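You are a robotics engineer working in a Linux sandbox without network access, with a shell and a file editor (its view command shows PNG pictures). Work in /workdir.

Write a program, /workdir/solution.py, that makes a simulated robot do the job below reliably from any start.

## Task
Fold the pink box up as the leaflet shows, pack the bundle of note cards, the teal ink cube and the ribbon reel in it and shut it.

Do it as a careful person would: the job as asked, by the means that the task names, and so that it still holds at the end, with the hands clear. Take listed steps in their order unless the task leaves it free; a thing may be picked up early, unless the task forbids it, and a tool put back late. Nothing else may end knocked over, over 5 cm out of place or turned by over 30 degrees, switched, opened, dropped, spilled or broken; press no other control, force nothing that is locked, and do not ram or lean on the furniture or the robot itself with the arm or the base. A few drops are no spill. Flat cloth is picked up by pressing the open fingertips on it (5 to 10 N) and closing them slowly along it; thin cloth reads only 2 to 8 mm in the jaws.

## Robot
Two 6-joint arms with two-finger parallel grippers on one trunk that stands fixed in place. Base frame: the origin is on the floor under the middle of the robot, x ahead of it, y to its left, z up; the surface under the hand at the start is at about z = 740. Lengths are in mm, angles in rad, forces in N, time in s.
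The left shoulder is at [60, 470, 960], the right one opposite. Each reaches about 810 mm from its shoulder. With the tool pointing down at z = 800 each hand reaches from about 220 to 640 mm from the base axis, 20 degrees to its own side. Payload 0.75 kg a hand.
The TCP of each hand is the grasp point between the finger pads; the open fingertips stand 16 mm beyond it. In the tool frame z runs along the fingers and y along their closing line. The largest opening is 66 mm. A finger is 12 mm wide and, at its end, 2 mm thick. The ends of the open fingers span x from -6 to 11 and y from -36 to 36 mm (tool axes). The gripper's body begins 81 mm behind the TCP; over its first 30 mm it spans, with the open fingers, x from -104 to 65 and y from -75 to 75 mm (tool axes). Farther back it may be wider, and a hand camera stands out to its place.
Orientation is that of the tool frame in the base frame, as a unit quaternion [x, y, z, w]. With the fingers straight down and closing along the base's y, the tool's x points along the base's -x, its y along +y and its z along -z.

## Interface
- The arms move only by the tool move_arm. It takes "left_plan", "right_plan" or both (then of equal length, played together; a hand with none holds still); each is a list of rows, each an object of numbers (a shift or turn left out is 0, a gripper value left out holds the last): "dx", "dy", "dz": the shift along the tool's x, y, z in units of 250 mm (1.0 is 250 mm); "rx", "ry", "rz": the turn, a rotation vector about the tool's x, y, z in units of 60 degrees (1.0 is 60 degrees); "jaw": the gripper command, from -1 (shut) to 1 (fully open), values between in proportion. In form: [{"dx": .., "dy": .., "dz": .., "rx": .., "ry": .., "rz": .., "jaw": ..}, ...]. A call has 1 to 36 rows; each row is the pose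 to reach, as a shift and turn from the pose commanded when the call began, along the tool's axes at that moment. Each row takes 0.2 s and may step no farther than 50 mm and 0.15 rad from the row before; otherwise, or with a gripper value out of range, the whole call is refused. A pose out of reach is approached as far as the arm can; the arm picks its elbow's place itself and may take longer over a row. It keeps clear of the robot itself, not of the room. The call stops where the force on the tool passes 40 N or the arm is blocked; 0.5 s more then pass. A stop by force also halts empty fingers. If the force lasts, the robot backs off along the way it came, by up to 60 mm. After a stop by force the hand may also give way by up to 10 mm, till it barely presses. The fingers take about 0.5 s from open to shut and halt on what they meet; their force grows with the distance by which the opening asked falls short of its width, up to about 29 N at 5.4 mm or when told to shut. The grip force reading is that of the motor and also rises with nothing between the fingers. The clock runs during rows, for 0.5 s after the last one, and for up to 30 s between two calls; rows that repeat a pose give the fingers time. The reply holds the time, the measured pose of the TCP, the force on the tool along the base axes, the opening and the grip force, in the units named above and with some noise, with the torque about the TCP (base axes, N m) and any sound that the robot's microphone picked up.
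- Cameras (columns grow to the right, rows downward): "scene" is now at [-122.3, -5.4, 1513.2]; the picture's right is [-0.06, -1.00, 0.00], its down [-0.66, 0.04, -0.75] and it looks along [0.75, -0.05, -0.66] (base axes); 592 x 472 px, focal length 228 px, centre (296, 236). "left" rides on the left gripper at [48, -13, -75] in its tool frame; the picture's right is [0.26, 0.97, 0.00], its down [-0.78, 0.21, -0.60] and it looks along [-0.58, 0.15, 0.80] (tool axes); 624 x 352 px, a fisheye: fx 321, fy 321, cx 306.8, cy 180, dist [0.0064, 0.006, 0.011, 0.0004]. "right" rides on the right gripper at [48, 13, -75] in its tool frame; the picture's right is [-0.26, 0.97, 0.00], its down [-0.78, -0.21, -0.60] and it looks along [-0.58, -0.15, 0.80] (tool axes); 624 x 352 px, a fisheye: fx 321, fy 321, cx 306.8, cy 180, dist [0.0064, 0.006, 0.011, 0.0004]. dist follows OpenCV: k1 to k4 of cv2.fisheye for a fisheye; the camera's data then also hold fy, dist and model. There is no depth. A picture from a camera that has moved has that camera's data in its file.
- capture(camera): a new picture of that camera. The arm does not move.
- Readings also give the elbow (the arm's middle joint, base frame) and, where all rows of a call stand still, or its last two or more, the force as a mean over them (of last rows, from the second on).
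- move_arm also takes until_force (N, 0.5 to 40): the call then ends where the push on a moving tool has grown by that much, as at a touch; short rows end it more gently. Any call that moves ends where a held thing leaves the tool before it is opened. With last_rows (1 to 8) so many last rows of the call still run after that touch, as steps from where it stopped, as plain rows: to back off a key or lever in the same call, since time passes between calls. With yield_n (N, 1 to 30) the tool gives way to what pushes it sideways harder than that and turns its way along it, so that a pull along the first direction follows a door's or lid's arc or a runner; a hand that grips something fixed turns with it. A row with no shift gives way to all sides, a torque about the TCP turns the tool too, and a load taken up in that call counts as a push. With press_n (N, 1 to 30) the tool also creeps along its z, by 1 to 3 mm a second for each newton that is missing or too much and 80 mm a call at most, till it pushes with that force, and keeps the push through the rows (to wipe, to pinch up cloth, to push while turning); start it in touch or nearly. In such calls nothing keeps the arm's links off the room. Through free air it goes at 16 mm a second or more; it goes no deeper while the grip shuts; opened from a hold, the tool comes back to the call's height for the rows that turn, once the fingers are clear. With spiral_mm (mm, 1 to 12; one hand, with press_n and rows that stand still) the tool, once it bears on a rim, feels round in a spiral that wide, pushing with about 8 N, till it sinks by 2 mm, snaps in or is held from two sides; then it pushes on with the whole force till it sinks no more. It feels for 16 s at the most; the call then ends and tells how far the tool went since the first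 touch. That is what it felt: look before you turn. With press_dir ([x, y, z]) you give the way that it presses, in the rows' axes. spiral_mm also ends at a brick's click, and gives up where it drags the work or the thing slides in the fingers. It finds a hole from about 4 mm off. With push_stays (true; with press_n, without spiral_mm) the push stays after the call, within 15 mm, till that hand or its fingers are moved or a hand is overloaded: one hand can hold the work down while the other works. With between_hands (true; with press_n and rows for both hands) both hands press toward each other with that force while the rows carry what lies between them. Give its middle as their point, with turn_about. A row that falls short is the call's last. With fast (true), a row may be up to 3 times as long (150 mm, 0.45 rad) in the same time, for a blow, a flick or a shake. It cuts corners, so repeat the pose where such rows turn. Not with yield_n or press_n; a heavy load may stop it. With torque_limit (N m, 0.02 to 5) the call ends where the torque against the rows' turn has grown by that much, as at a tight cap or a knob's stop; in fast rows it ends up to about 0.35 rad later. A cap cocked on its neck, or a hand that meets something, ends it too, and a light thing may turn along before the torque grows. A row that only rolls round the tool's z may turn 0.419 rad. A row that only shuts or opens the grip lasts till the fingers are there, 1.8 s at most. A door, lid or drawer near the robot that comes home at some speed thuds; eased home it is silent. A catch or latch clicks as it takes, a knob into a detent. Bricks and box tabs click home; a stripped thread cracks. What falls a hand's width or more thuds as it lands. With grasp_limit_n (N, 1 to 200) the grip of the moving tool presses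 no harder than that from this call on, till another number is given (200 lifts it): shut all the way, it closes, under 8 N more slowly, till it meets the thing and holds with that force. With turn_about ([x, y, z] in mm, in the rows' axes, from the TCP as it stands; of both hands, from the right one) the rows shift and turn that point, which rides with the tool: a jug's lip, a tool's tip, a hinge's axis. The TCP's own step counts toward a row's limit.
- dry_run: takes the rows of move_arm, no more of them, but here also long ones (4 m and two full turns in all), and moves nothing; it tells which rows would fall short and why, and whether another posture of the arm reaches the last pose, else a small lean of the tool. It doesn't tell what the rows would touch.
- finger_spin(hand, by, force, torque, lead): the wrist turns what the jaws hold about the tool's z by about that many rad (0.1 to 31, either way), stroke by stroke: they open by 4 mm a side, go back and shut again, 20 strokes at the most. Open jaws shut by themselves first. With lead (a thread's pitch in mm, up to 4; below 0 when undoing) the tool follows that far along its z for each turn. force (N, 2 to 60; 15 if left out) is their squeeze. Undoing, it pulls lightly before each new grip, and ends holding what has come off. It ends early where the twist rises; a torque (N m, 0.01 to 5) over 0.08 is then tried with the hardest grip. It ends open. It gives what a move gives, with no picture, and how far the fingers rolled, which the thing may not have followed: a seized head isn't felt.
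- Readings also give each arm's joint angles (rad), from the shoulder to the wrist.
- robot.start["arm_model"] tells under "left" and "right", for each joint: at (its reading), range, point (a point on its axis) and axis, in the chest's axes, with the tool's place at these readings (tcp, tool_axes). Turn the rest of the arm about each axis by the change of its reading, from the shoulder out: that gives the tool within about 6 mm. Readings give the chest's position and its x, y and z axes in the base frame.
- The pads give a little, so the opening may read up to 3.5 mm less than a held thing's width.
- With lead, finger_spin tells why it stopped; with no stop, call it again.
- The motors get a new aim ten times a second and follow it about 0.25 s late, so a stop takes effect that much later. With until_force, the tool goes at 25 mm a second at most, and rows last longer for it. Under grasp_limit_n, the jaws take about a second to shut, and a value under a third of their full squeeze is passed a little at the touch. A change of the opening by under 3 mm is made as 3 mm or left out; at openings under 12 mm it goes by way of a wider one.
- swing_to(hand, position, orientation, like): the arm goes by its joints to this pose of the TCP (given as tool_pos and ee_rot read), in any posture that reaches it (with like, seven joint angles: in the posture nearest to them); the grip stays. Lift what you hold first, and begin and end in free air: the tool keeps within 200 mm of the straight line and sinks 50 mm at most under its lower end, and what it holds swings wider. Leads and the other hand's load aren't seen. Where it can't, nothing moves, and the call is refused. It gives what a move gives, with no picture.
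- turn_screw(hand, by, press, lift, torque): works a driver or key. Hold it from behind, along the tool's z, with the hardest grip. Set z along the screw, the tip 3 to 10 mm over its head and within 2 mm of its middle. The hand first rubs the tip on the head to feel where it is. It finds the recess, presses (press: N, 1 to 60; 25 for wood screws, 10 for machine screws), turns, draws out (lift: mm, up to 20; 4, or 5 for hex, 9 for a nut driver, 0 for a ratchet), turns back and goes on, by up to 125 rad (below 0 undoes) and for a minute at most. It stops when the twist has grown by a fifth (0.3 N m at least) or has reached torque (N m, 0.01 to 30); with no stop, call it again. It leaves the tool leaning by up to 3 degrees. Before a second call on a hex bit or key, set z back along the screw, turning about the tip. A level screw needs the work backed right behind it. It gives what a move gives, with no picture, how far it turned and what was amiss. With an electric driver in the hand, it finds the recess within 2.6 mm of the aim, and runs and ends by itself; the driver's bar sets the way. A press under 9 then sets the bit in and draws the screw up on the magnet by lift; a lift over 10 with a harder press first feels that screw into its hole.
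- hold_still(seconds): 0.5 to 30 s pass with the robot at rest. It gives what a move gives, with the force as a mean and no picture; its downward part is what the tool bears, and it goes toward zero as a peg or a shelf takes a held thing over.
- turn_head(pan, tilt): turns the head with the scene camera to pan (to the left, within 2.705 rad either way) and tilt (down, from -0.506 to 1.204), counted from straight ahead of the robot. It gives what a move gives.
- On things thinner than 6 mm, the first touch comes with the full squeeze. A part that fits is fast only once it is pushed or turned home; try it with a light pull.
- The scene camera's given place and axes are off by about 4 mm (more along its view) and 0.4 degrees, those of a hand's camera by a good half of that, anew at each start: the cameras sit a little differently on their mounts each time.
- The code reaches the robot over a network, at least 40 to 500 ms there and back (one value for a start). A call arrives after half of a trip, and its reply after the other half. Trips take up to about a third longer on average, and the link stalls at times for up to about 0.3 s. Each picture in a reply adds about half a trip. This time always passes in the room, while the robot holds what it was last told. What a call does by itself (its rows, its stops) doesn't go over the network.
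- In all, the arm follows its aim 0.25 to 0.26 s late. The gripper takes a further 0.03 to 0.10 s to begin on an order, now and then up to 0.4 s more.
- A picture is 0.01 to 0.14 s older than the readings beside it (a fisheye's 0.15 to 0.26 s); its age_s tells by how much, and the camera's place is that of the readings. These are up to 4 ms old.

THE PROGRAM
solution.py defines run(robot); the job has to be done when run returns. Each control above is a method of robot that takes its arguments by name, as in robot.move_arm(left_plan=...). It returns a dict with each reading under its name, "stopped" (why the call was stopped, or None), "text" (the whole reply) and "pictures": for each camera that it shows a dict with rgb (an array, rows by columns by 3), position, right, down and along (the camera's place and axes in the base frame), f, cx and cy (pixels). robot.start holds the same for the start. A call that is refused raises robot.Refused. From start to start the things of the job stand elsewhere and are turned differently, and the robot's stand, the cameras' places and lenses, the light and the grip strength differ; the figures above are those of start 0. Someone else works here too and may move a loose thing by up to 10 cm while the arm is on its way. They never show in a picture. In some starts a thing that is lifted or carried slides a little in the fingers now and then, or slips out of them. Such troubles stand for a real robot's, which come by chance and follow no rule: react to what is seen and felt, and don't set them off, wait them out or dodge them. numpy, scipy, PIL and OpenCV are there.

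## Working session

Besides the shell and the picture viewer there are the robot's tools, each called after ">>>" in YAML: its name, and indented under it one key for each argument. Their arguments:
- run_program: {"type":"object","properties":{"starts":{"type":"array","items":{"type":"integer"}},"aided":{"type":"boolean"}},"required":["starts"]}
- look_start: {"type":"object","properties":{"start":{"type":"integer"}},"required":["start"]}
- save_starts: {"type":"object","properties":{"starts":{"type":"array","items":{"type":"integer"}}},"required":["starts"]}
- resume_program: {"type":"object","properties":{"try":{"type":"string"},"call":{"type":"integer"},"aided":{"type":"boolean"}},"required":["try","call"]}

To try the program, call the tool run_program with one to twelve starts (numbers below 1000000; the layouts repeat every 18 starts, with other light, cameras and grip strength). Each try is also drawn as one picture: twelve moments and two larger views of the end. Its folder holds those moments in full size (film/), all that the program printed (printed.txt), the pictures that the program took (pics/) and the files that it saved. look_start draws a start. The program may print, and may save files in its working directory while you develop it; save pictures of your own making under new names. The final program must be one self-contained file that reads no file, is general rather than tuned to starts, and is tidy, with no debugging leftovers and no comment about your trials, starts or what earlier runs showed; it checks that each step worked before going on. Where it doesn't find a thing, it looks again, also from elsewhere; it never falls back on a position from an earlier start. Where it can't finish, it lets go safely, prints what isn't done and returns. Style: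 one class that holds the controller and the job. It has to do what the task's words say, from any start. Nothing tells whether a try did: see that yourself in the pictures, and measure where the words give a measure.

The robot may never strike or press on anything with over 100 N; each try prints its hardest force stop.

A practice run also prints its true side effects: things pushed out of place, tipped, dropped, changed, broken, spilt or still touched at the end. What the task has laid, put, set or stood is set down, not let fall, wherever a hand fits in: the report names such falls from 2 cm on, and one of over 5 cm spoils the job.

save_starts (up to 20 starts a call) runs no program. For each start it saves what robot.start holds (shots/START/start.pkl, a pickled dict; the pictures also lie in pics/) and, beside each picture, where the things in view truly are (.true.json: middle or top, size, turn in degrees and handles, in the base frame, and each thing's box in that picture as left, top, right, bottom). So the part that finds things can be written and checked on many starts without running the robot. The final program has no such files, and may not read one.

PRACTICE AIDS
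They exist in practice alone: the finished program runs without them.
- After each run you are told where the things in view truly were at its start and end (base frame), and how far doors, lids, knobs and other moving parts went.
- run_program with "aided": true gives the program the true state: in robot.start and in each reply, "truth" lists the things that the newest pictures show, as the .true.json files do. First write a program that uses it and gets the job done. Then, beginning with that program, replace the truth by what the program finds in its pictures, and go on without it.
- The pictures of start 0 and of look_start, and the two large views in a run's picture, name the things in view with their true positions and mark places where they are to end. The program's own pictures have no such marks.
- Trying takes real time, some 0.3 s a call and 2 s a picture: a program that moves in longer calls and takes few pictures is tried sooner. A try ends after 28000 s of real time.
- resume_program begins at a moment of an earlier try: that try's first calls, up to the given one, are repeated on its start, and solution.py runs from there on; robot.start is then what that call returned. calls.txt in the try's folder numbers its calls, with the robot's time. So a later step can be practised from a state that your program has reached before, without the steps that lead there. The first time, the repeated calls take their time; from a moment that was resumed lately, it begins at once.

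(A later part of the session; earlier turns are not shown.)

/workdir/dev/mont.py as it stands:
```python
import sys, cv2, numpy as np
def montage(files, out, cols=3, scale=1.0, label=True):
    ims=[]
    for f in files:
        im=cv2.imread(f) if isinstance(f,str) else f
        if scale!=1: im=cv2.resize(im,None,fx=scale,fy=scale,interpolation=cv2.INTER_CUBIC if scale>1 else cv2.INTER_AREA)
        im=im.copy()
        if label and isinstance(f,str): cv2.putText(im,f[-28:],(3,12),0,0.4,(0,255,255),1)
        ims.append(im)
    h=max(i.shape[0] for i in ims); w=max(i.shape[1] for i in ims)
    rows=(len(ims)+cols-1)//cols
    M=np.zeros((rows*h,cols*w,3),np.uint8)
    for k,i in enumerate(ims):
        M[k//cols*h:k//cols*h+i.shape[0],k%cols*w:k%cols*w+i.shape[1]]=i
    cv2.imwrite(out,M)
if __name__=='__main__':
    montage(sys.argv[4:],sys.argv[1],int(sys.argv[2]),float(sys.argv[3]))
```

```bash
cd /workdir; cat > solution.py <<'E'
import numpy as np, os, sys, pickle
from scipy.spatial.transform import Rotation as Rot
def run(robot):
    print(os.getcwd(), os.listdir('.'), sys.path, os.path.exists('/workdir/dev'))
    print([a for a in dir(robot) if not a.startswith('_')])
    s=robot.start
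    print(s.get('truth'))
    P={h:np.array(s[h+'_tool_pos']) for h in('left','right')}
    R={h:Rot.from_quat(s[h+'_ee_rot']) for h in('left','right')}
    def go(h,p,r):
        d=R[h].inv().apply(np.array(p)-P[h]); w=(R[h].inv()*r).as_rotvec()
        n=int(max(np.linalg.norm(d)/30,np.linalg.norm(w)/0.1))+1
        rows=[dict(zip(('dx','dy','dz','rx','ry','rz'),map(float,np.r_[d*k/n/250,w*k/n/np.radians(60)]))) for k in range(1,n+1)]
        o=robot.move_arm(**{h+'_plan':rows+[rows[-1]]*2})
        P[h]=np.array(p,float);R[h]=r
        print(p,r.as_quat());print(o['text'],list(o['pictures']), list(o))
        return o
    down=Rot.from_quat([0,1,0,0])
    for p,pitch in (([450,-200,900],-30),([520,-150,880],-35),([520,-230,880],-35),([520,-310,880],-35),([560,-150,840],-35),([560,-230,840],-35),([560,-310,840],-35)):
        go('right',p,Rot.from_euler('y',pitch,degrees=True)*down)
        o=robot.capture(camera='right')
    print(o['text'])
    o=robot.capture(camera='scene')
E
```

```text
(no output)
```

>>> run_program:
  starts: [0]
  aided: true

```text
start 0: the program ran to its end; ended at 16 s after 15 calls; force stops 0; side effects: none; picture: runs/003_start0/film.png
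truly, at the start (base frame, mm): pink box middle [361.0, -77.0, 741.0], turned 179.0 degrees; bundle of note cards middle [596.0, 139.0, 757.0], turned -103.0 degrees; pink box inside top [361.0, -78.0, 743.0], turned 179.0 degrees; teal ink cube middle [506.0, 159.0, 757.0], turned -103.0 degrees; ribbon reel middle [432.0, 176.0, 757.0], turned -103.0 degrees; folded yellow t-shirt middle [431.0, 411.0, 792.0], turned -90.0 degrees; pink box front wall middle [363.0, 32.0, 741.0], turned to -0.0 degrees (shut 90.0, open 0.0); pink box right side middle [243.0, -75.0, 741.0], turned to -0.0 degrees (shut 90.0, open 0.0); folded yellow t-shirt middle [437.0, 405.0, 771.0], turned -89.0 degrees; pink box inner wall middle [363.0, 91.0, 741.0], turned to -0.0 degrees (shut 90.0, open 0.0); pink box wall top middle [363.0, 61.0, 741.0], turned to -0.0 degrees (shut 90.0, open 0.0); order board middle [520.0, 156.0, 744.0], turned -103.0 degrees; pink box back wall middle [360.0, -185.0, 741.0], turned to -0.0 degrees (shut 90.0, open 0.0); pink box right front ear middle [245.0, 32.0, 741.0], turned to -0.0 degrees (shut 90.0, open 0.0); pink box left side middle [479.0, -78.0, 741.0], turned to -0.0 degrees (shut 90.0, open 0.0); folded yellow t-shirt middle [440.0, 409.0, 750.0], turned -91.0 degrees
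truly, at the end (base frame, mm): pink box middle [361.0, -77.0, 741.0], turned 179.0 degrees; bundle of note cards middle [596.0, 139.0, 757.0], turned -103.0 degrees; pink box inside top [361.0, -78.0, 743.0], turned 179.0 degrees; teal ink cube middle [506.0, 159.0, 757.0], turned -103.0 degrees; ribbon reel middle [432.0, 176.0, 757.0], turned -103.0 degrees; pink box left lid wing middle [466.0, -293.0, 741.0], turned to 0.0 degrees (shut 90.0, open 0.0); pink box left back ear middle [478.0, -186.0, 741.0], turned to 0.0 degrees (shut 90.0, open 0.0); pink box leaflet middle [764.0, -376.0, 873.0], turned -76.0 degrees; pink box lid middle [359.0, -288.0, 741.0], turned to 0.0 degrees (shut 90.0, open 0.0); pink box lid flap middle [358.0, -386.0, 741.0], turned to 0.0 degrees (shut 90.0, open 0.0); pink box back wall middle [360.0, -185.0, 741.0], turned to -0.0 degrees (shut 90.0, open 0.0); pink box left side middle [479.0, -78.0, 741.0], turned to -0.0 degrees (shut 90.0, open 0.0); folded yellow t-shirt middle [431.0, 411.0, 792.0], turned -90.0 degrees; folded yellow t-shirt middle [437.0, 405.0, 771.0], turned -89.0 degrees; pink box inner wall middle [363.0, 91.0, 741.0], turned to -0.0 degrees (shut 90.0, open 0.0); order board middle [520.0, 156.0, 744.0], turned -103.0 degrees
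truly, parts that move: pink box front wall turns from 90 (shut) to 0 (open) degrees: -0 at the start, -0 to -0 on the way, -0 at the end; pink box right side turns from 90 (shut) to 0 (open) degrees: -0 at the start, -0 to -0 on the way, -0 at the end; pink box inner wall turns from 90 (shut) to 0 (open) degrees: -0 at the start, -0 to -0 on the way, -0 at the end; pink box wall top turns from 90 (shut) to 0 (open) degrees: -0 at the start, -0 to -0 on the way, -0 at the end; pink box back wall turns from 90 (shut) to 0 (open) degrees: -0 at the start, -0 to -0 on the way, -0 at the end; pink box right front ear turns from 90 (shut) to 0 (open) degrees: -0 at the start, -0 to -0 on the way, -0 at the end; pink box left side turns from 90 (shut) to 0 (open) degrees: -0 at the start, -0 to -0 on the way, -0 at the end; pink box left back ear turns from 90 (shut) to 0 (open) degrees: 0 at the start, 0 to 0 on the way, 0 at the end
ight_tool_pos: [556.9, -228.9, 825.5]
right_ee_rot: [0.002, 0.958, -0.003, 0.288]
right_wrist_force: [12.0, 8.4, -5.2]
right_mean force: [11.48, 8.36, -5.16]
right_wrist_torque: [-0.13, 0.24, -0.26]
right_finger_gap: 65.9
right_gripper_force: 0.1
right_joint angles: [0.56, 0.599, 0.0, 1.627, -0.667, 0.504, 1.089]
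right_elbow: [245.1, -354.1, 1173.9]
right joints allow a turn about the tool's z of: [1.92, -4.014]
chest position: [0.0, 0.1, 960.1]
chest axes: [[1.0, 0.0, 0.0], [0.0, 1.0, 0.0], [0.0, 0.0, 1.0]]
head pan, tilt: [-0.063, 0.724] [] ['stopped', 'text', 't', 'left_tool_pos', 'left_ee_rot', 'left_wrist_force', 'left_mean force', 'left_wrist_torque', 'left_finger_gap', 'left_gripper_force', 'left_joint angles', 'left_elbow', 'right_tool_pos', 'right_ee_rot', 'right_wrist_force', 'right_mean force', 'right_wrist_torque', 'right_finger_gap', 'right_gripper_force', 'right_joint angles', 'right_elbow', "right joints allow a turn about the tool's z of", 'chest position', 'chest axes', 'head pan, tilt', 'truth', 'pictures']
[560, -310, 840] [0.         0.95371695 0.         0.3007058 ]
t: 14.9
left_tool_pos: [380.8, 229.7, 1003.5]
left_ee_rot: [0.001, 1.0, 0.005, -0.005]
left_wrist_force: [-2.3, 1.9, -1.1]
left_mean force: [-2.67, 2.18, -1.92]
left_wrist_torque: [-0.14, -0.11, -0.02]
left_finger_gap: 65.9
left_gripper_force: 0.2
left_joint angles: [0.642, 0.161, 0.0, 1.555, 0.0, 1.442, 0.641]
left_elbow: [144.9, 405.9, 1247.0]
right_tool_pos: [557.5, -309.4, 827.9]
right_ee_rot: [0.002, 0.957, -0.001, 0.289]
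right_wrist_force: [11.7, 5.6, -7.1]
right_mean force: [10.9, 6.02, -6.33]
right_wrist_torque: [-0.28, 0.18, -0.15]
right_finger_gap: 65.9
right_gripper_force: 0.1
right_joint angles: [0.394, 0.499, 0.0, 1.803, -0.653, 0.36, 0.956]
right_elbow: [241.0, -395.0, 1195.0]
right joints allow a turn about the tool's z of: [2.094, -4.014]
chest position: [0.0, 0.1, 960.1]
chest axes: [[1.0, 0.0, 0.0], [0.0, 1.0, 0.0], [0.0, 0.0, 1.0]]
head pan, tilt: [-0.063, 0.724] [] ['stopped', 'text', 't', 'left_tool_pos', 'left_ee_rot', 'left_wrist_force', 'left_mean force', 'left_wrist_torque', 'left_finger_gap', 'left_gripper_force', 'left_joint angles', 'left_elbow', 'right_tool_pos', 'right_ee_rot', 'right_wrist_force', 'right_mean force', 'right_wrist_torque', 'right_finger_gap', 'right_gripper_force', 'right_joint angles', 'right_elbow', "right joints allow a turn about the tool's z of", 'chest position', 'chest axes', 'head pan, tilt', 'truth', 'pictures']
taken
```

```bash
cd /workdir; ls -R runs/003_start0; head -c 5000 runs/003_start0/printed.txt; cat runs/003_start0/calls.txt; python3 dev/mont.py dev/v/a.png 3 1 runs/003_start0/pics/*right.png
```

```text
runs/003_start0:
calls.txt
film
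film.png
pics
printed.txt
solution.py

runs/003_start0/film:
00_0s.png
01_0s.png
02_6s.png
03_6s.png
04_6s.png
05_13s.png
06_13s.png
07_15s.png
08_15s.png
09_15s.png
10_16s.png
11_16s.png

runs/003_start0/pics:
000_left.json
000_left.png
000_right.json
000_right.png
000_scene.json
000_scene.png
002_right.json
002_right.png
004_right.json
004_right.png
007_right.json
007_right.png
009_right.json
009_right.png
011_right.json
011_right.png
014_right.json
014_right.png
016_right.json
016_right.png
017_scene.json
017_scene.png
['Refused', 'start']
[{'name': 'pink box', 'centre': [361.0, -77.0, 741.0], 'size': [183.0, 163.0, 3.0], 'yaw': 179.0, 'tilt': 0, 'foot_top_z': [740.0, 743.0]}, {'name': 'bundle of note cards', 'centre': [596.0, 139.0, 757.0], 'size': [52.0, 80.0, 16.0], 'yaw': -103.0, 'tilt': 0, 'foot_top_z': [749.0, 765.0]}, {'name': 'pink box inside', 'top': [361.0, -78.0, 743.0], 'size': [156.0, 126.0], 'yaw': 179.0}, {'name': 'teal ink cube', 'centre': [506.0, 159.0, 757.0], 'size': [34.0, 34.0, 17.0], 'yaw': -103.0, 'tilt': 0, 'foot_top_z': [749.0, 766.0]}, {'name': 'ribbon reel', 'centre': [432.0, 176.0, 757.0], 'size': [46.0, 46.0, 16.0], 'yaw': -103.0, 'tilt': 0, 'foot_top_z': [749.0, 765.0]}, {'name': 'folded yellow t-shirt', 'centre': [431.0, 411.0, 792.0], 'size': [189.0, 229.0, 21.0], 'yaw': -90.0, 'tilt': 0, 'foot_top_z': [782.0, 802.0]}, {'name': 'pink box front wall', 'centre': [363.0, 32.0, 741.0], 'moves': 'turns', 'axis': [1.0, -0.01, 0.0], 'pivot': [362.0, 5.0, 741.0], 'now': -0.0, 'shut_open': [90.0, 0.0]}, {'name': 'pink box right side', 'centre': [243.0, -75.0, 741.0], 'moves': 'turns', 'axis': [0.01, 1.0, 0.0], 'pivot': [270.0, -76.0, 741.0], 'now': -0.0, 'shut_open': [90.0, 0.0]}, {'name': 'folded yellow t-shirt', 'centre': [437.0, 405.0, 771.0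], 'size': [189.0, 229.0, 21.0], 'yaw': -89.0, 'tilt': 0, 'foot_top_z': [758.0, 783.0]}, {'name': 'pink box inner wall', 'centre': [363.0, 91.0, 741.0], 'handles': [[363.0, 109.0, 741.0]], 'moves': 'turns', 'axis': [1.0, -0.01, 0.0], 'pivot': [363.0, 65.0, 741.0], 'now': -0.0, 'shut_open': [90.0, 0.0]}, {'name': 'pink box wall top', 'centre': [363.0, 61.0, 741.0], 'moves': 'turns', 'axis': [1.0, -0.01, 0.0], 'pivot': [363.0, 58.0, 741.0], 'now': -0.0, 'shut_open': [90.0, 0.0]}, {'name': 'order board', 'centre': [520.0, 156.0, 744.0], 'size': [100.0, 260.0, 9.0], 'yaw': -103.0, 'tilt': 0, 'foot_top_z': [740.0, 749.0]}, {'name': 'pink box back wall', 'centre': [360.0, -185.0, 741.0], 'moves': 'turns', 'axis': [-1.0, 0.01, 0.0], 'pivot': [360.0, -158.0, 741.0], 'now': -0.0, 'shut_open': [90.0, 0.0]}, {'name': 'pink box right front ear', 'centre': [245.0, 32.0, 741.0], 'handles': [[249.0, 55.0, 741.0]], 'moves': 'turns', 'axis': [1.0, -0.01, 0.0], 'pivot': [243.0, 3.0, 741.0], 'now': -0.0, 'shut_open': [90.0, 0.0]}, {'name': 'pink box left side', 'centre': [479.0, -78.0, 741.0], 'moves': 'turns', 'axis': [-0.01, -1.0, 0.0], 'pivot': [453.0, -78.0, 741.0], 'now': -0.0, 'shut_open': [90.0, 0.0]}, {'name': 'folded yellow t-shirt', 'centre': [440.0, 409.0, 750.0], 'size': [189.0, 229.0, 21.0], 'yaw': -91.0, 'tilt': 0, 'foot_top_z': [738.0, 762.0]}]
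[450, -200, 900] [0.         0.96592583 0.         0.25881905]
t: 2.4
left_tool_pos: [380.7, 229.9, 1003.2]
left_ee_rot: [0.001, 1.0, 0.004, -0.005]
left_wrist_force: [0.6, 0.0, 0.6]
left_mean force: [0.41, -0.15, 0.38]
left_wrist_torque: [-0.02, 0.09, 0.01]
left_finger_gap: 65.9
left_gripper_force: 0.1
left_joint angles: [0.642, 0.161, 0.0, 1.557, 0.0, 1.44, 0.641]
left_elbow: [144.9, 405.9, 1247.0]
right_tool_pos: [448.9, -197.9, 893.3]
right_ee_rot: [0.0, 0.969, -0.003, 0.248]
right_wrist_force: [9.0, 9.7, -2.3]
right_mean force: [8.58, 9.02, -2.25]
right_wrist_torque: [-0.24, 0.17, -0.22]
right_finger_gap: 65.9
right_gripper_force: 0.0
right_joint angles: [0.75, 0.305, 0.0, 1.827, -0.536, 0.709, 1.108]
right_elbow: [166.9, -370.0, 1228.0]
right joints allow a turn about the tool's z of: [1.92, -4.189]
chest position: [0.0, 0.1, 960.1]
chest axes: [[1.0, 0.0, 0.0], [0.0, 1.0, 0.0], [0.0, 0.0, 1.0]]
head pan, tilt: [-0.063, 0.724] [] ['stopped', 'text', 't', 'left_tool_pos', 'left_ee_rot', 'left_wrist_force', 'left_mean force', 'left_wrist_torque', 'left_finger_gap', 'left_gripper_force', 'left_joint angles', 'left_elbow', 'right_tool_pos', 'right_ee_rot', 'right_wrist_force', 'right_mean force', 'right_wrist_torque', 'right_finger_gap', 'right_gripper_force', 'right_joint angles', 'right_elbow', "right joints allow a turn about the tool's z of", 'chest position', 'chest axes', 'head pan, tilt', 'truth', 'pictures']
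[520, -150, 880] [0.         0.95371695 0.         0.3007058 ]
t: 4.4
left_tool_pos: [380.7, 230.0, 1003.2]
left_ee_rot: [0.001, 1.0, 0.004, -0.005]
left_wrist_force: [-0.2, -0.2, 0.6]
left_mean force: [0.54, -0.07, 0.46]
left_wrist_torque: [-0.03, 0.04, 0.02]
left_finger_gap: 65.9
left_gripper_force: 0.0
left_joint angles: [0.642, 0.161, 0.0, 1.557, 0.0, 1.44, 0.641]
left_elbow: [144.9, 405.9, 1247.0]
right_tool_pos: [518.2, -149.1, 883.7]
right_ee_r1 2.4 s move_arm
2 2.6 s capture
3 4.4 s move_arm
4 4.6 s capture
5 6.4 s move_arm
6 6.6 s capture
7 8.4 s move_arm
8 8.5 s capture
9 11.0 s move_arm
10 11.1 s capture
11 12.9 s move_arm
12 13.1 s capture
13 14.9 s move_arm
14 15.1 s capture
15 15.3 s capture
```

View /workdir/dev/v/a.png

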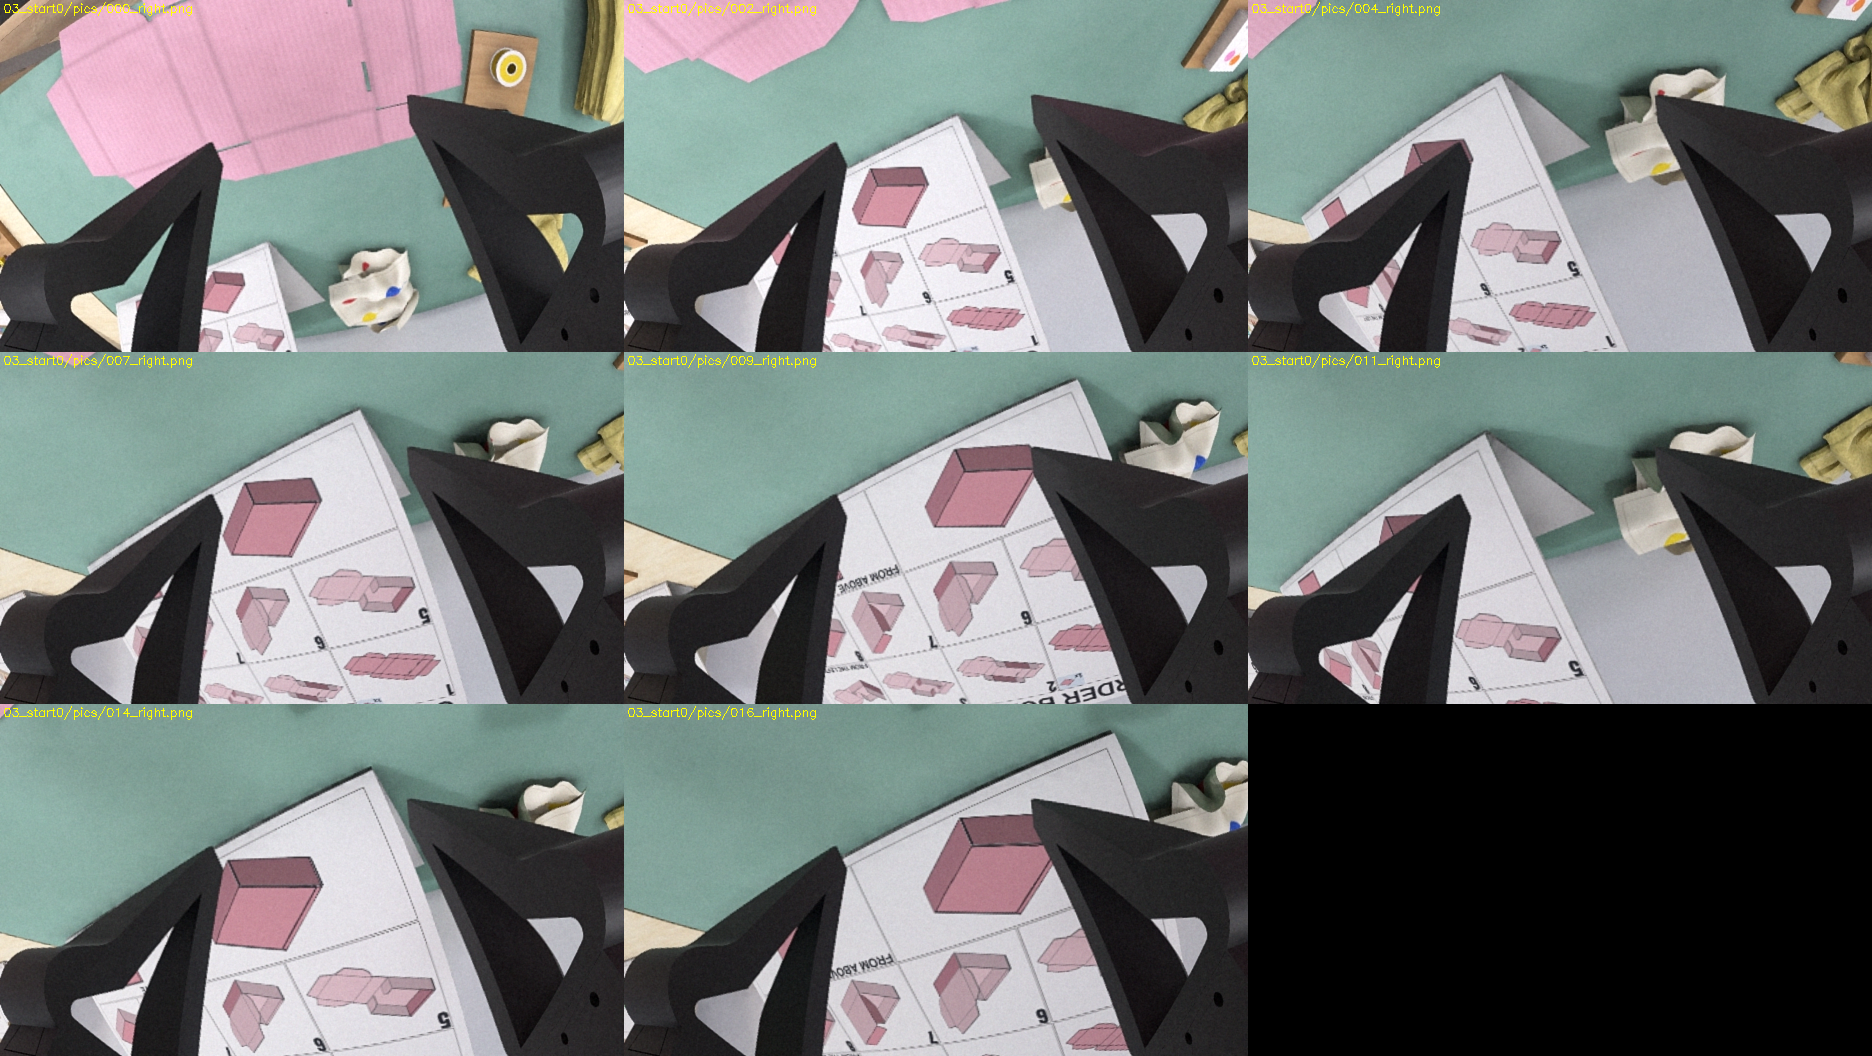

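View /workdir/runs/003_start0/film.png

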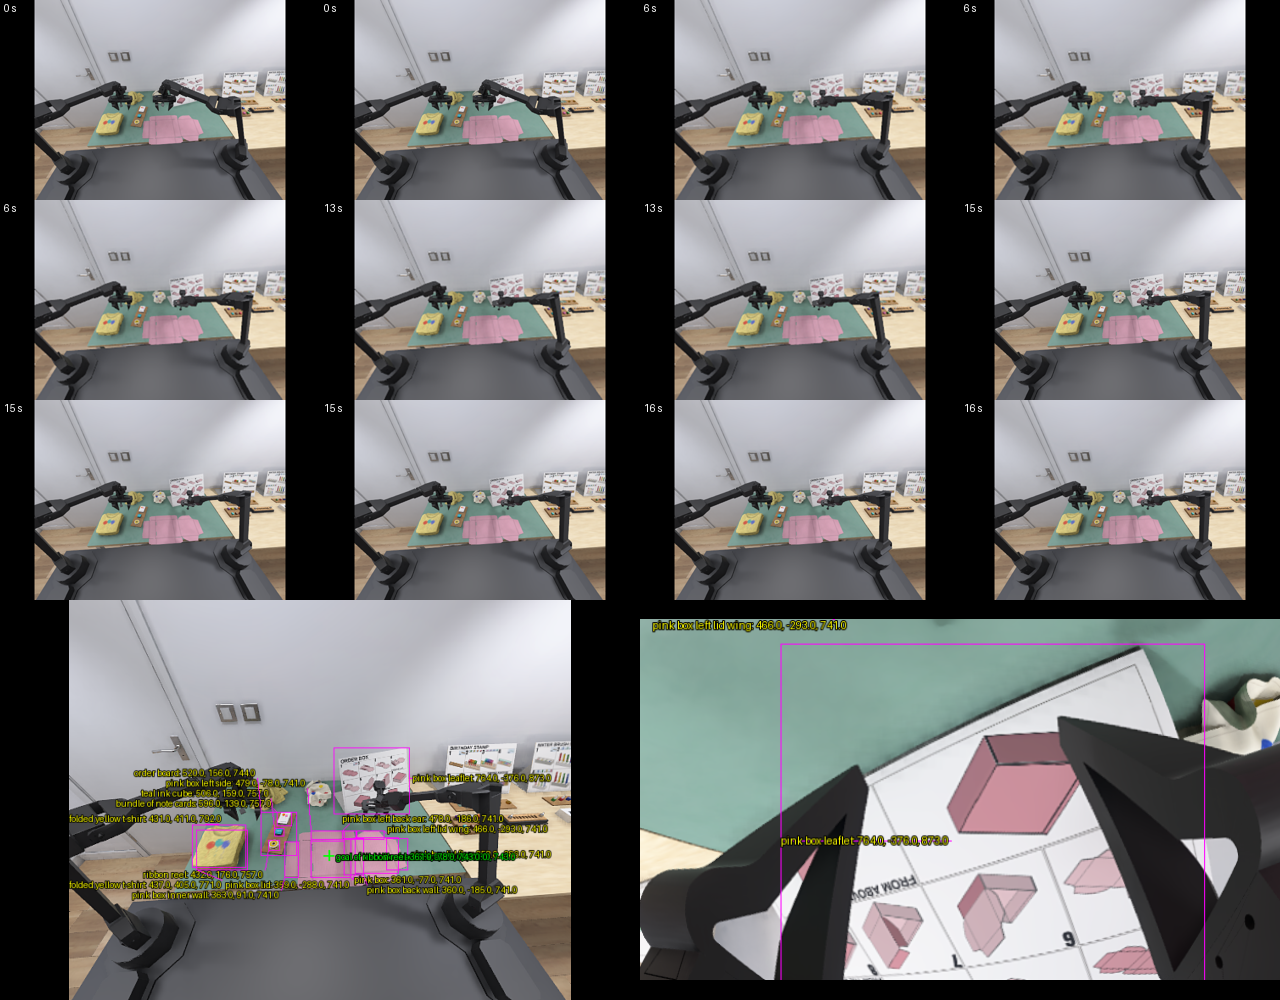

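```bash
cd /workdir; cat > solution.py <<'E'
import numpy as np, os, sys, pickle
from scipy.spatial.transform import Rotation as Rot
def run(robot):
    s=robot.start
    P={h:np.array(s[h+'_tool_pos']) for h in('left','right')}
    R={h:Rot.from_quat(s[h+'_ee_rot']) for h in('left','right')}
    def go(h,p,r):
        d=R[h].inv().apply(np.array(p)-P[h]); w=(R[h].inv()*r).as_rotvec()
        n=int(max(np.linalg.norm(d)/30,np.linalg.norm(w)/0.1))+1
        rows=[dict(zip(('dx','dy','dz','rx','ry','rz'),map(float,np.r_[d*k/n/250,w*k/n/np.radians(60)]))) for k in range(1,n+1)]
        o=robot.move_arm(**{h+'_plan':rows+[rows[-1]]*2})
        P[h]=np.array(p,float);R[h]=r
        return o
    down=Rot.from_quat([0,1,0,0])
    a=np.radians(14); n=np.array([np.cos(a),np.sin(a),0]); u=np.array([-n[1],n[0],0]);c=np.array([764,-376,0.])
    for z,back in((975,70),(905,100)):
      for t in ((100,30,-40,-110) if z>950 else (-110,-40,30,100)):
        p=c+u*t-n*back+[0,0,z]
        go('right',p,Rot.from_euler('z',14,degrees=True)*Rot.from_euler('y',-40,degrees=True)*down)
        o=robot.capture(camera='right')
    print([t for t in o['truth'] if 'leaflet' in t['name']])
E
```

```text
(no output)
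```

>>> run_program:
  starts: [0]
  aided: true

```text
start 0: the program ran to its end; ended at 18 s after 16 calls; force stops 0; side effects: none; picture: runs/004_start0/film.png
truly, at the start (base frame, mm): pink box middle [361.0, -77.0, 741.0], turned 179.0 degrees; bundle of note cards middle [596.0, 139.0, 757.0], turned -103.0 degrees; pink box inside top [361.0, -78.0, 743.0], turned 179.0 degrees; teal ink cube middle [506.0, 159.0, 757.0], turned -103.0 degrees; ribbon reel middle [432.0, 176.0, 757.0], turned -103.0 degrees; folded yellow t-shirt middle [431.0, 411.0, 792.0], turned -90.0 degrees; pink box front wall middle [363.0, 32.0, 741.0], turned to -0.0 degrees (shut 90.0, open 0.0); pink box right side middle [243.0, -75.0, 741.0], turned to -0.0 degrees (shut 90.0, open 0.0); folded yellow t-shirt middle [437.0, 405.0, 771.0], turned -89.0 degrees; pink box inner wall middle [363.0, 91.0, 741.0], turned to -0.0 degrees (shut 90.0, open 0.0); pink box wall top middle [363.0, 61.0, 741.0], turned to -0.0 degrees (shut 90.0, open 0.0); order board middle [520.0, 156.0, 744.0], turned -103.0 degrees; pink box back wall middle [360.0, -185.0, 741.0], turned to -0.0 degrees (shut 90.0, open 0.0); pink box right front ear middle [245.0, 32.0, 741.0], turned to -0.0 degrees (shut 90.0, open 0.0); pink box left side middle [479.0, -78.0, 741.0], turned to -0.0 degrees (shut 90.0, open 0.0); folded yellow t-shirt middle [440.0, 409.0, 750.0], turned -91.0 degrees
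truly, at the end (base frame, mm): pink box middle [361.0, -77.0, 741.0], turned 179.0 degrees; bundle of note cards middle [596.0, 139.0, 757.0], turned -103.0 degrees; pink box inside top [361.0, -78.0, 743.0], turned 179.0 degrees; teal ink cube middle [506.0, 159.0, 757.0], turned -103.0 degrees; ribbon reel middle [432.0, 176.0, 757.0], turned -103.0 degrees; pink box leaflet middle [764.0, -376.0, 873.0], turned -76.0 degrees; pink box left lid wing middle [466.0, -293.0, 741.0], turned to 0.0 degrees (shut 90.0, open 0.0); pink box left back ear middle [478.0, -186.0, 741.0], turned to 0.0 degrees (shut 90.0, open 0.0); folded yellow t-shirt middle [431.0, 411.0, 792.0], turned -90.0 degrees; folded yellow t-shirt middle [437.0, 405.0, 771.0], turned -89.0 degrees; pink box inner wall middle [363.0, 91.0, 741.0], turned to -0.0 degrees (shut 90.0, open 0.0); order board middle [520.0, 156.0, 744.0], turned -103.0 degrees; pink box wall top middle [363.0, 61.0, 741.0], turned to -0.0 degrees (shut 90.0, open 0.0); folded yellow t-shirt middle [440.0, 409.0, 750.0], turned -91.0 degrees; pink box lid middle [359.0, -288.0, 741.0], turned to 0.0 degrees (shut 90.0, open 0.0); pink box left side middle [479.0, -78.0, 741.0], turned to -0.0 degrees (shut 90.0, open 0.0)
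truly, parts that move: pink box front wall turns from 90 (shut) to 0 (open) degrees: -0 at the start, -0 to -0 on the way, -0 at the end; pink box right side turns from 90 (shut) to 0 (open) degrees: -0 at the start, -0 to -0 on the way, -0 at the end; pink box inner wall turns from 90 (shut) to 0 (open) degrees: -0 at the start, -0 to -0 on the way, -0 at the end; pink box wall top turns from 90 (shut) to 0 (open) degrees: -0 at the start, -0 to -0 on the way, -0 at the end; pink box back wall turns from 90 (shut) to 0 (open) degrees: -0 at the start, -0 to -0 on the way, -0 at the end; pink box right front ear turns from 90 (shut) to 0 (open) degrees: -0 at the start, -0 to -0 on the way, -0 at the end; pink box left side turns from 90 (shut) to 0 (open) degrees: -0 at the start, -0 to -0 on the way, -0 at the end; pink box left lid wing turns from 90 (shut) to 0 (open) degrees: 0 at the start, 0 to 0 on the way, 0 at the end
[{'name': 'pink box leaflet', 'centre': [764.0, -376.0, 873.0], 'size': [420.0, 193.0, 265.0], 'yaw': -76.0, 'tilt': 0, 'foot_top_z': [740.0, 1005.0]}]
```

```bash
cd /workdir; python3 - <<'E'
import sys,glob; sys.path.insert(0,'dev')
from mont import *
fs=sorted(glob.glob('runs/004_start0/pics/*right.png'))[1:]
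montage([cv2.imread(f)[::-1,::-1] for f in fs],'dev/v/a.png',3)
E
```

```text
(no output)
```

View /workdir/dev/v/a.png

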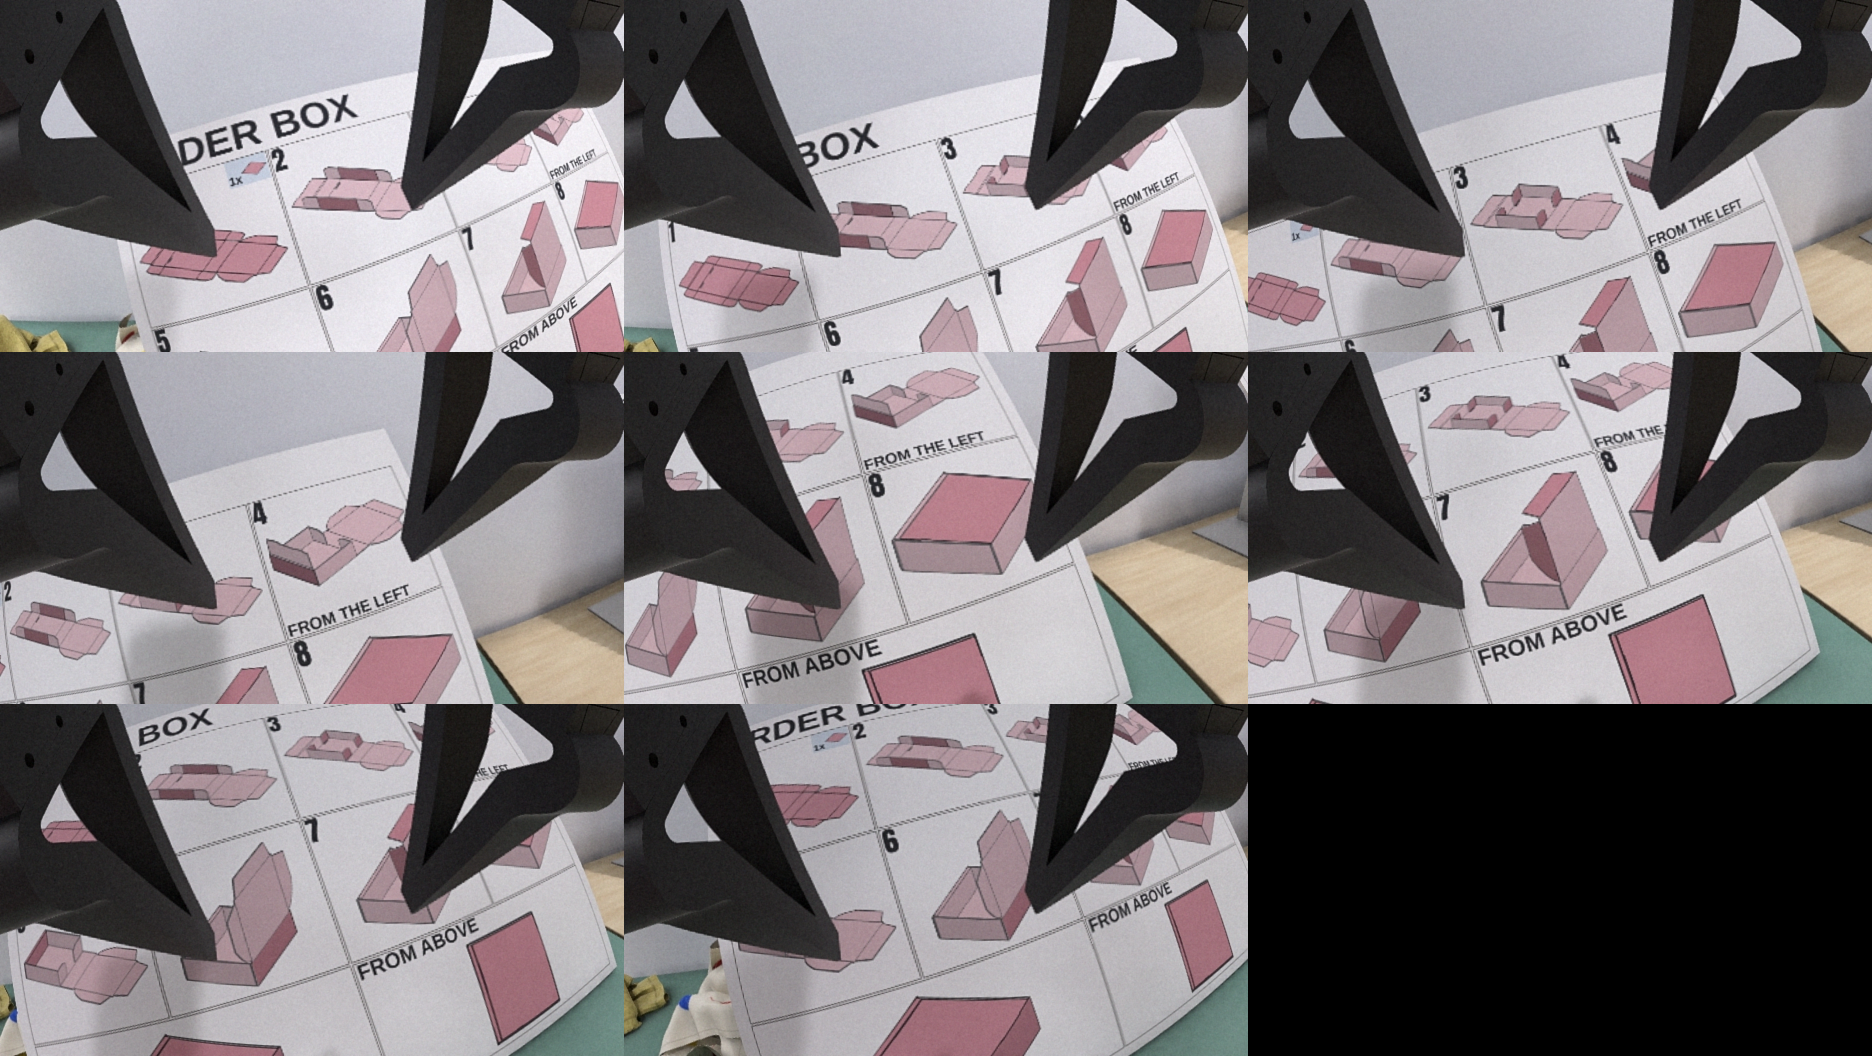

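```bash
cd /workdir; python3 - <<'E'
import sys,glob; sys.path.insert(0,'dev')
from mont import *
fs=sorted(glob.glob('runs/004_start0/pics/*right.png'))[1:]
I=[cv2.imread(f)[::-1,::-1] for f in fs]
def c(i,x,y): return cv2.resize(I[i][max(0,y-75):y+75,max(0,x-85):x+85],None,fx=3,fy=3,interpolation=cv2.INTER_CUBIC)
montage([c(1,115,275),c(2,298,210),c(3,335,190),c(6,85,262),c(7,362,172),c(5,295,188),c(4,338,170),c(5,425,277)],'dev/v/a.png',4)
E
```

```text
(no output)
```

View /workdir/dev/v/a.png

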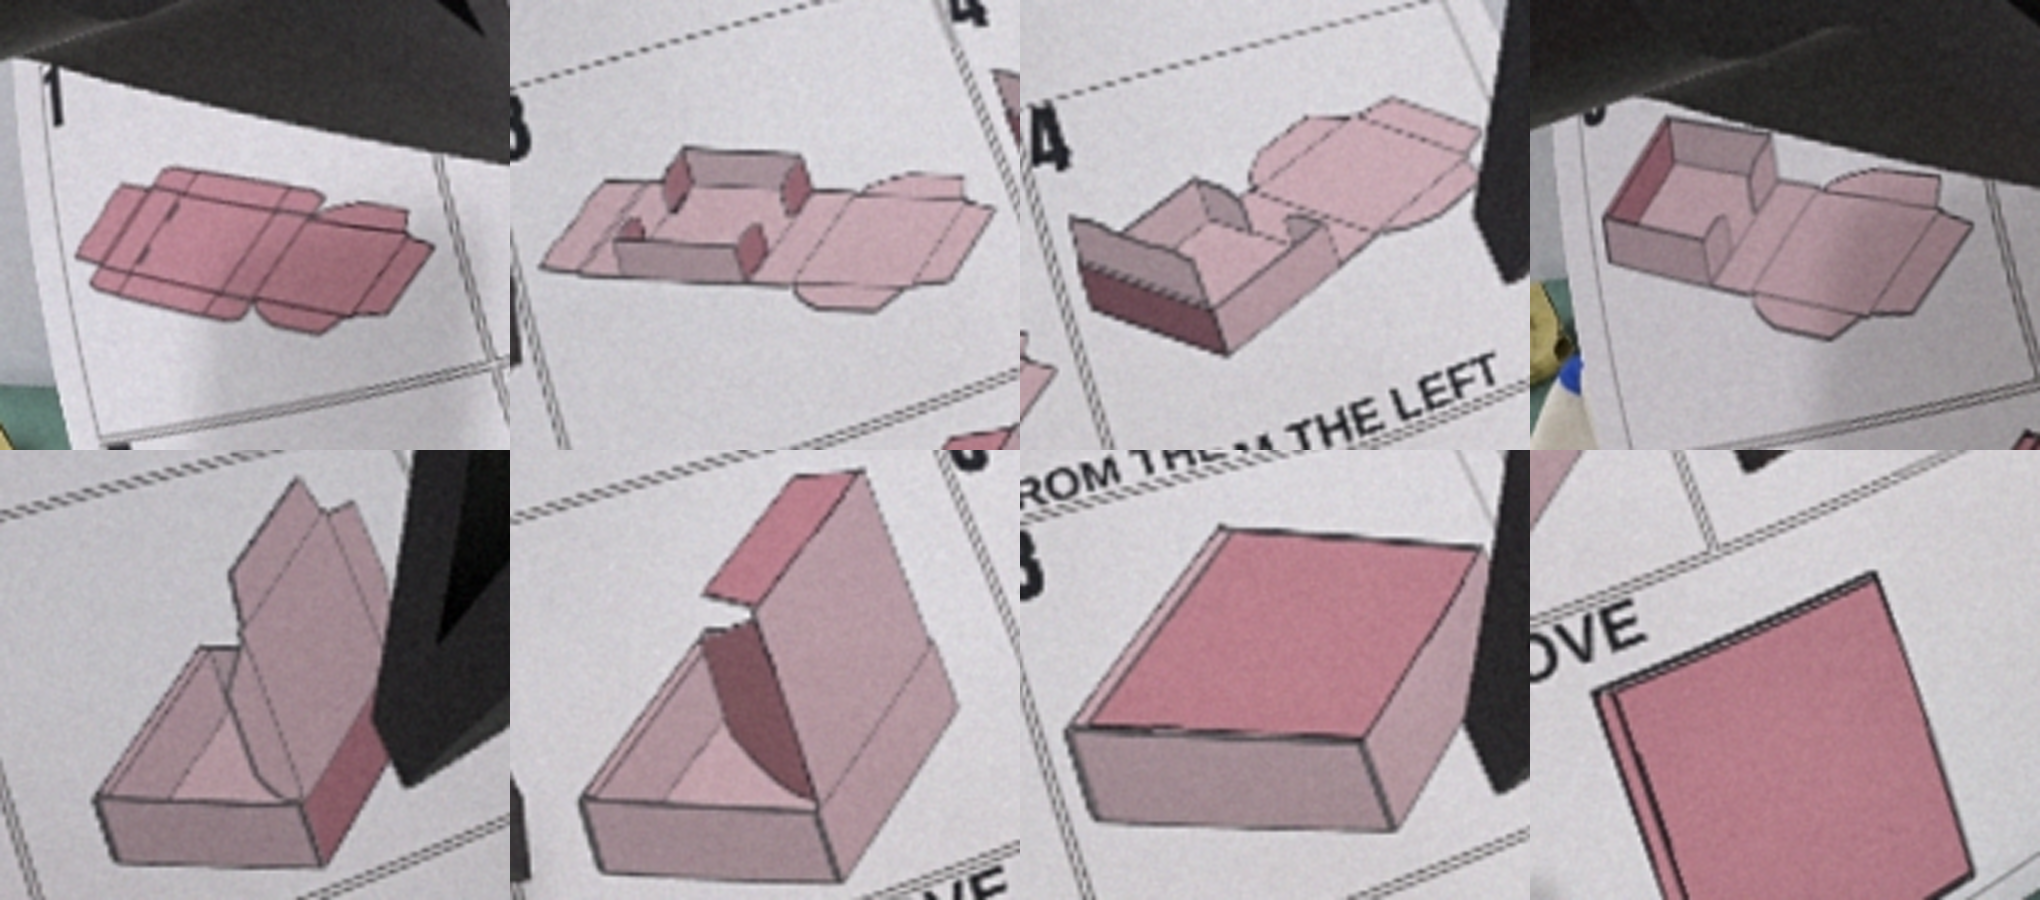

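```bash
cd /workdir; python3 - <<'E'
import json,glob,numpy as np
acc={}
for i in range(18):
    t=json.load(open(f'shots/{i}/pics/000_scene.true.json'))['things']
    d={x['name']:x for x in t}
    b=d['pink box']; c=np.array(b['centre'][:2])
    th=np.radians(b['yaw']-180)
    R=np.array([[np.cos(th),-np.sin(th)],[np.sin(th),np.cos(th)]])
    for k,x in d.items():
        if k.startswith('pink box ') and 'pivot' in x:
            r=list((np.array(x['pivot'][:2])-c)@R)+list((np.array(x['centre'][:2])-c)@R)+(list((np.array(x['handles'][0][:2])-c)@R) if 'handles' in x else [0,0])
            acc.setdefault(k,[]).append(r)
    x=d['pink box inside']; acc.setdefault('inside',[]).append(list((np.array(x['top'][:2])-c)@R))
for k,v in acc.items(): print(k,len(v),np.round(np.mean(v,0),1))
E
```

```text
pink box front wall 17 [ -0.3  81.6  -0.2 108.3   0.    0. ]
pink box right side 17 [ -91.5   -0.4 -118.1   -0.4    0.     0. ]
pink box inner wall 15 [ -0.6 141.4  -0.6 167.8  -0.8 185.8]
pink box wall top 16 [ -0.5 134.7  -0.3 138.1   0.    0. ]
pink box back wall 16 [   0.3  -81.6    0.4 -108.4    0.     0. ]
pink box right front ear 15 [-119.    77.9 -118.2  107.  -114.   129.9]
pink box left side 12 [ 91.7   0.2 118.3   0.3   0.    0. ]
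inside 18 [ 0.1 -1.8]
pink box right back ear 16 [-118.6  -78.5 -117.8 -107.9 -113.2 -130.5]
pink box left front ear 8 [118.6  78.3 117.8 107.9 107.4 130.1]
pink box left back ear 6 [ 119.2  -77.8  118.3 -107.1  108.  -129.9]
pink box lid 6 [   0.6 -134.8    1.  -211.3    0.     0. ]
pink box right lid wing 4 [ -86.3 -211.8 -106.5 -215.6 -123.1 -227.6]
pink box left lid wing 2 [  88.3 -210.8  108.6 -214.1  125.3 -226.7]
pink box lid flap 1 [   0.5 -288.5    1.5 -310.1    0.8 -324.8]
```

```bash
cd /workdir; cat > dev/lib.py <<'E'
import numpy as np, cv2, pickle, json
from scipy.spatial.transform import Rotation as Rot, Slerp
np.set_printoptions(precision=1, suppress=True, linewidth=200)
H=('left','right')
DOWN=Rot.from_quat([0,1,0,0])
def Rx(a): return Rot.from_euler('x',a,degrees=True)
def Ry(a): return Rot.from_euler('y',a,degrees=True)
def Rz(a): return Rot.from_euler('z',a,degrees=True)
def project(cam,X):
    X=np.asarray(X,float)-cam['position']
    x,y,z=X@np.array(cam['right']),X@np.array(cam['down']),X@np.array(cam['along'])
    if cam.get('model')=='fisheye':
        r=np.hypot(x,y)+1e-9; t=np.arctan2(r,z); k=cam['dist']; t2=t*t
        s=t*(1+t2*(k[0]+t2*(k[1]+t2*(k[2]+t2*k[3]))))/r
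        return np.stack([cam['cx']+cam['f']*x*s,cam['cy']+cam['fy']*y*s],-1)
    return np.stack([cam['cx']+cam['f']*x/z,cam['cy']+cam['f']*y/z],-1)
def rays(cam,uv):
    uv=np.asarray(uv,float)
    x=(uv[...,0]-cam['cx'])/cam['f']; y=(uv[...,1]-cam['cy'])/cam.get('fy',cam['f'])
    if cam.get('model')=='fisheye':
        d=np.hypot(x,y)+1e-9; t=d.copy(); k=cam['dist']
        for _ in range(8):
            t2=t*t; t=d/(1+t2*(k[0]+t2*(k[1]+t2*(k[2]+t2*k[3]))))
        s=np.sin(t)/d; x,y,z=x*s,y*s,np.cos(t)
    else: z=np.ones_like(x)
    return x[...,None]*np.array(cam['right'])+y[...,None]*np.array(cam['down'])+z[...,None]*np.array(cam['along'])
def loadpic(f):
    c=json.load(open(f[:-4]+'.json'))
    for k in('position','right','down','along'): c[k]=np.array(c[k])
    c['rgb']=cv2.imread(f)[...,::-1].copy(); return c
class Rig:
    def __init__(s,robot):
        s.r=robot; s.o=robot.start; s.log=[]
        s.P={h:np.array(s.o[h+'_tool_pos']) for h in H}
        s.R={h:Rot.from_quat(s.o[h+'_ee_rot']) for h in H}
        s.J={h:1. for h in H}
    def rec(s,o,tag=''):
        s.o=o
        s.log.append(dict(tag=tag,o={k:v for k,v in o.items()},P=dict(s.P),R={h:s.R[h].as_quat() for h in H}))
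    def save(s): pickle.dump(s.log,open('log.pkl','wb'))
    def pos(s,h): return np.array(s.o[h+'_tool_pos'])
    def rot(s,h): return Rot.from_quat(s.o[h+'_ee_rot'])
    def rows(s,plans,**kw):
        """plans: hand -> list of (p,R,gap or None)"""
        n=len(next(iter(plans.values())))
        for a in range(0,n,36):
            args={}
            for h,pl in plans.items():
                rr=[]
                for p,R,g in pl[a:a+36]:
                    d=s.R[h].inv().apply(p-s.P[h])/250; w=(s.R[h].inv()*R).as_rotvec()/np.radians(60)
                    row=dict(zip(('dx','dy','dz','rx','ry','rz'),map(float,np.r_[d,w])))
                    if g is not None: row['jaw']=float(np.clip(g/33-1,-1,1))
                    rr.append(row)
                args[h+'_plan']=rr
            o=s.r.move_arm(**args,**kw)
            for h,pl in plans.items(): s.P[h],s.R[h]=np.array(pl[a:a+36][-1][0],float),pl[a:a+36][-1][1]
            s.rec(o,'move')
            if o['stopped']: print('STOPPED',o['stopped']); break
        return o
    def go(s,step=30,astep=0.12,hold=0,kw={},**t):
        """t: hand=(p,R,gap)"""
        n=1; T={}
        for h,v in t.items():
            p,R,g=(list(v)+[None,None])[:3]
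            p=s.P[h] if p is None else np.array(p,float); R=s.R[h] if R is None else R
            w=(s.R[h].inv()*R).as_rotvec(); T[h]=(p,w,g)
            n=max(n,int(np.ceil(max(np.linalg.norm(p-s.P[h])/step,np.linalg.norm(w)/astep))))
        plans={h:[(s.P[h]+(p-s.P[h])*min(1,k/n),s.R[h]*Rot.from_rotvec(w*min(1,k/n)),g) for k in range(1,n+1+hold)] for h,(p,w,g) in T.items()}
        return s.rows(plans,**kw)
    def cap(s,c):
        o=s.r.capture(camera=c)
        s.log.append(dict(tag='cap',o=o,P=dict(s.P),R={h:s.R[h].as_quat() for h in H}))
        return o
    def state(s,h):
        o=s.o
        return f"{h} cmd {s.P[h]} err {s.pos(h)-s.P[h]} rerr {np.degrees((s.rot(h)*s.R[h].inv()).as_rotvec())} F {np.array(o[h+'_wrist_force'])} gap {o[h+'_finger_gap']}"
def truth(o):
    return {t['name'].replace('pink box ',''):t for t in o['truth']}
def angles(o):
    T=truth(o)
    b=T.get('pink box')
    return (f"box {b['centre']} {b['yaw']} t{b['tilt']} " if b else '')+' '.join(f"{''.join(w[0] for w in k.split())}={v['now']:.0f}" for k,v in T.items() if 'now' in v)
E
cat > solution.py <<'E'
import sys; sys.path.insert(0,'/workdir/dev')
from lib import *
def run(robot):
    g=Rig(robot)
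    b=truth(g.o)['pink box']; c=np.array(b['centre']); c[2]=740; B=Rz(b['yaw']-180)
    W=lambda *p: c+B.apply(p)
    g.go(left=([350,350,1000],))
    for p,R in [((0,60,160),Ry(30)),((0,-100,160),Ry(30)),((0,-230,160),Ry(30)),((-60,-230,90),Ry(30)),((90,-230,90),Ry(30)),((90,-100,90),Ry(30)),((90,100,90),Ry(30)),((-60,100,90),Ry(30)),((0,0,150),Ry(0)),((0,0,80),Ry(0)),((0,0,80),Rz(60)),((0,0,80),Rz(-60)),((0,0,80),Rx(40)),((0,0,80),Rx(-30)),((0,0,80),Ry(-30))]:
        g.go(right=(W(*p),B*R*DOWN),hold=2); o=g.cap('right'); print(g.state('right')); 
    print(list(o), len(o.get('truth',[])), len(g.o['truth']))
    print(angles(g.o))
    g.go(right=([350,-350,1000],DOWN)); print(angles(g.o)); g.cap('scene')
    for p,R in [((0,60,160),Ry(30)),((0,0,150),Ry(0)),((0,0,80),Ry(0)),((0,0,80),Rz(60)),((0,0,80),Rz(-60)),((0,0,80),Rx(40)),((0,0,80),Rx(-30)),((0,0,80),Ry(-30))]:
        g.go(left=(W(*p),B*R*DOWN),hold=2); o=g.cap('left'); print(g.state('left')); 
    g.save()
E
```

```text
(no output)
```

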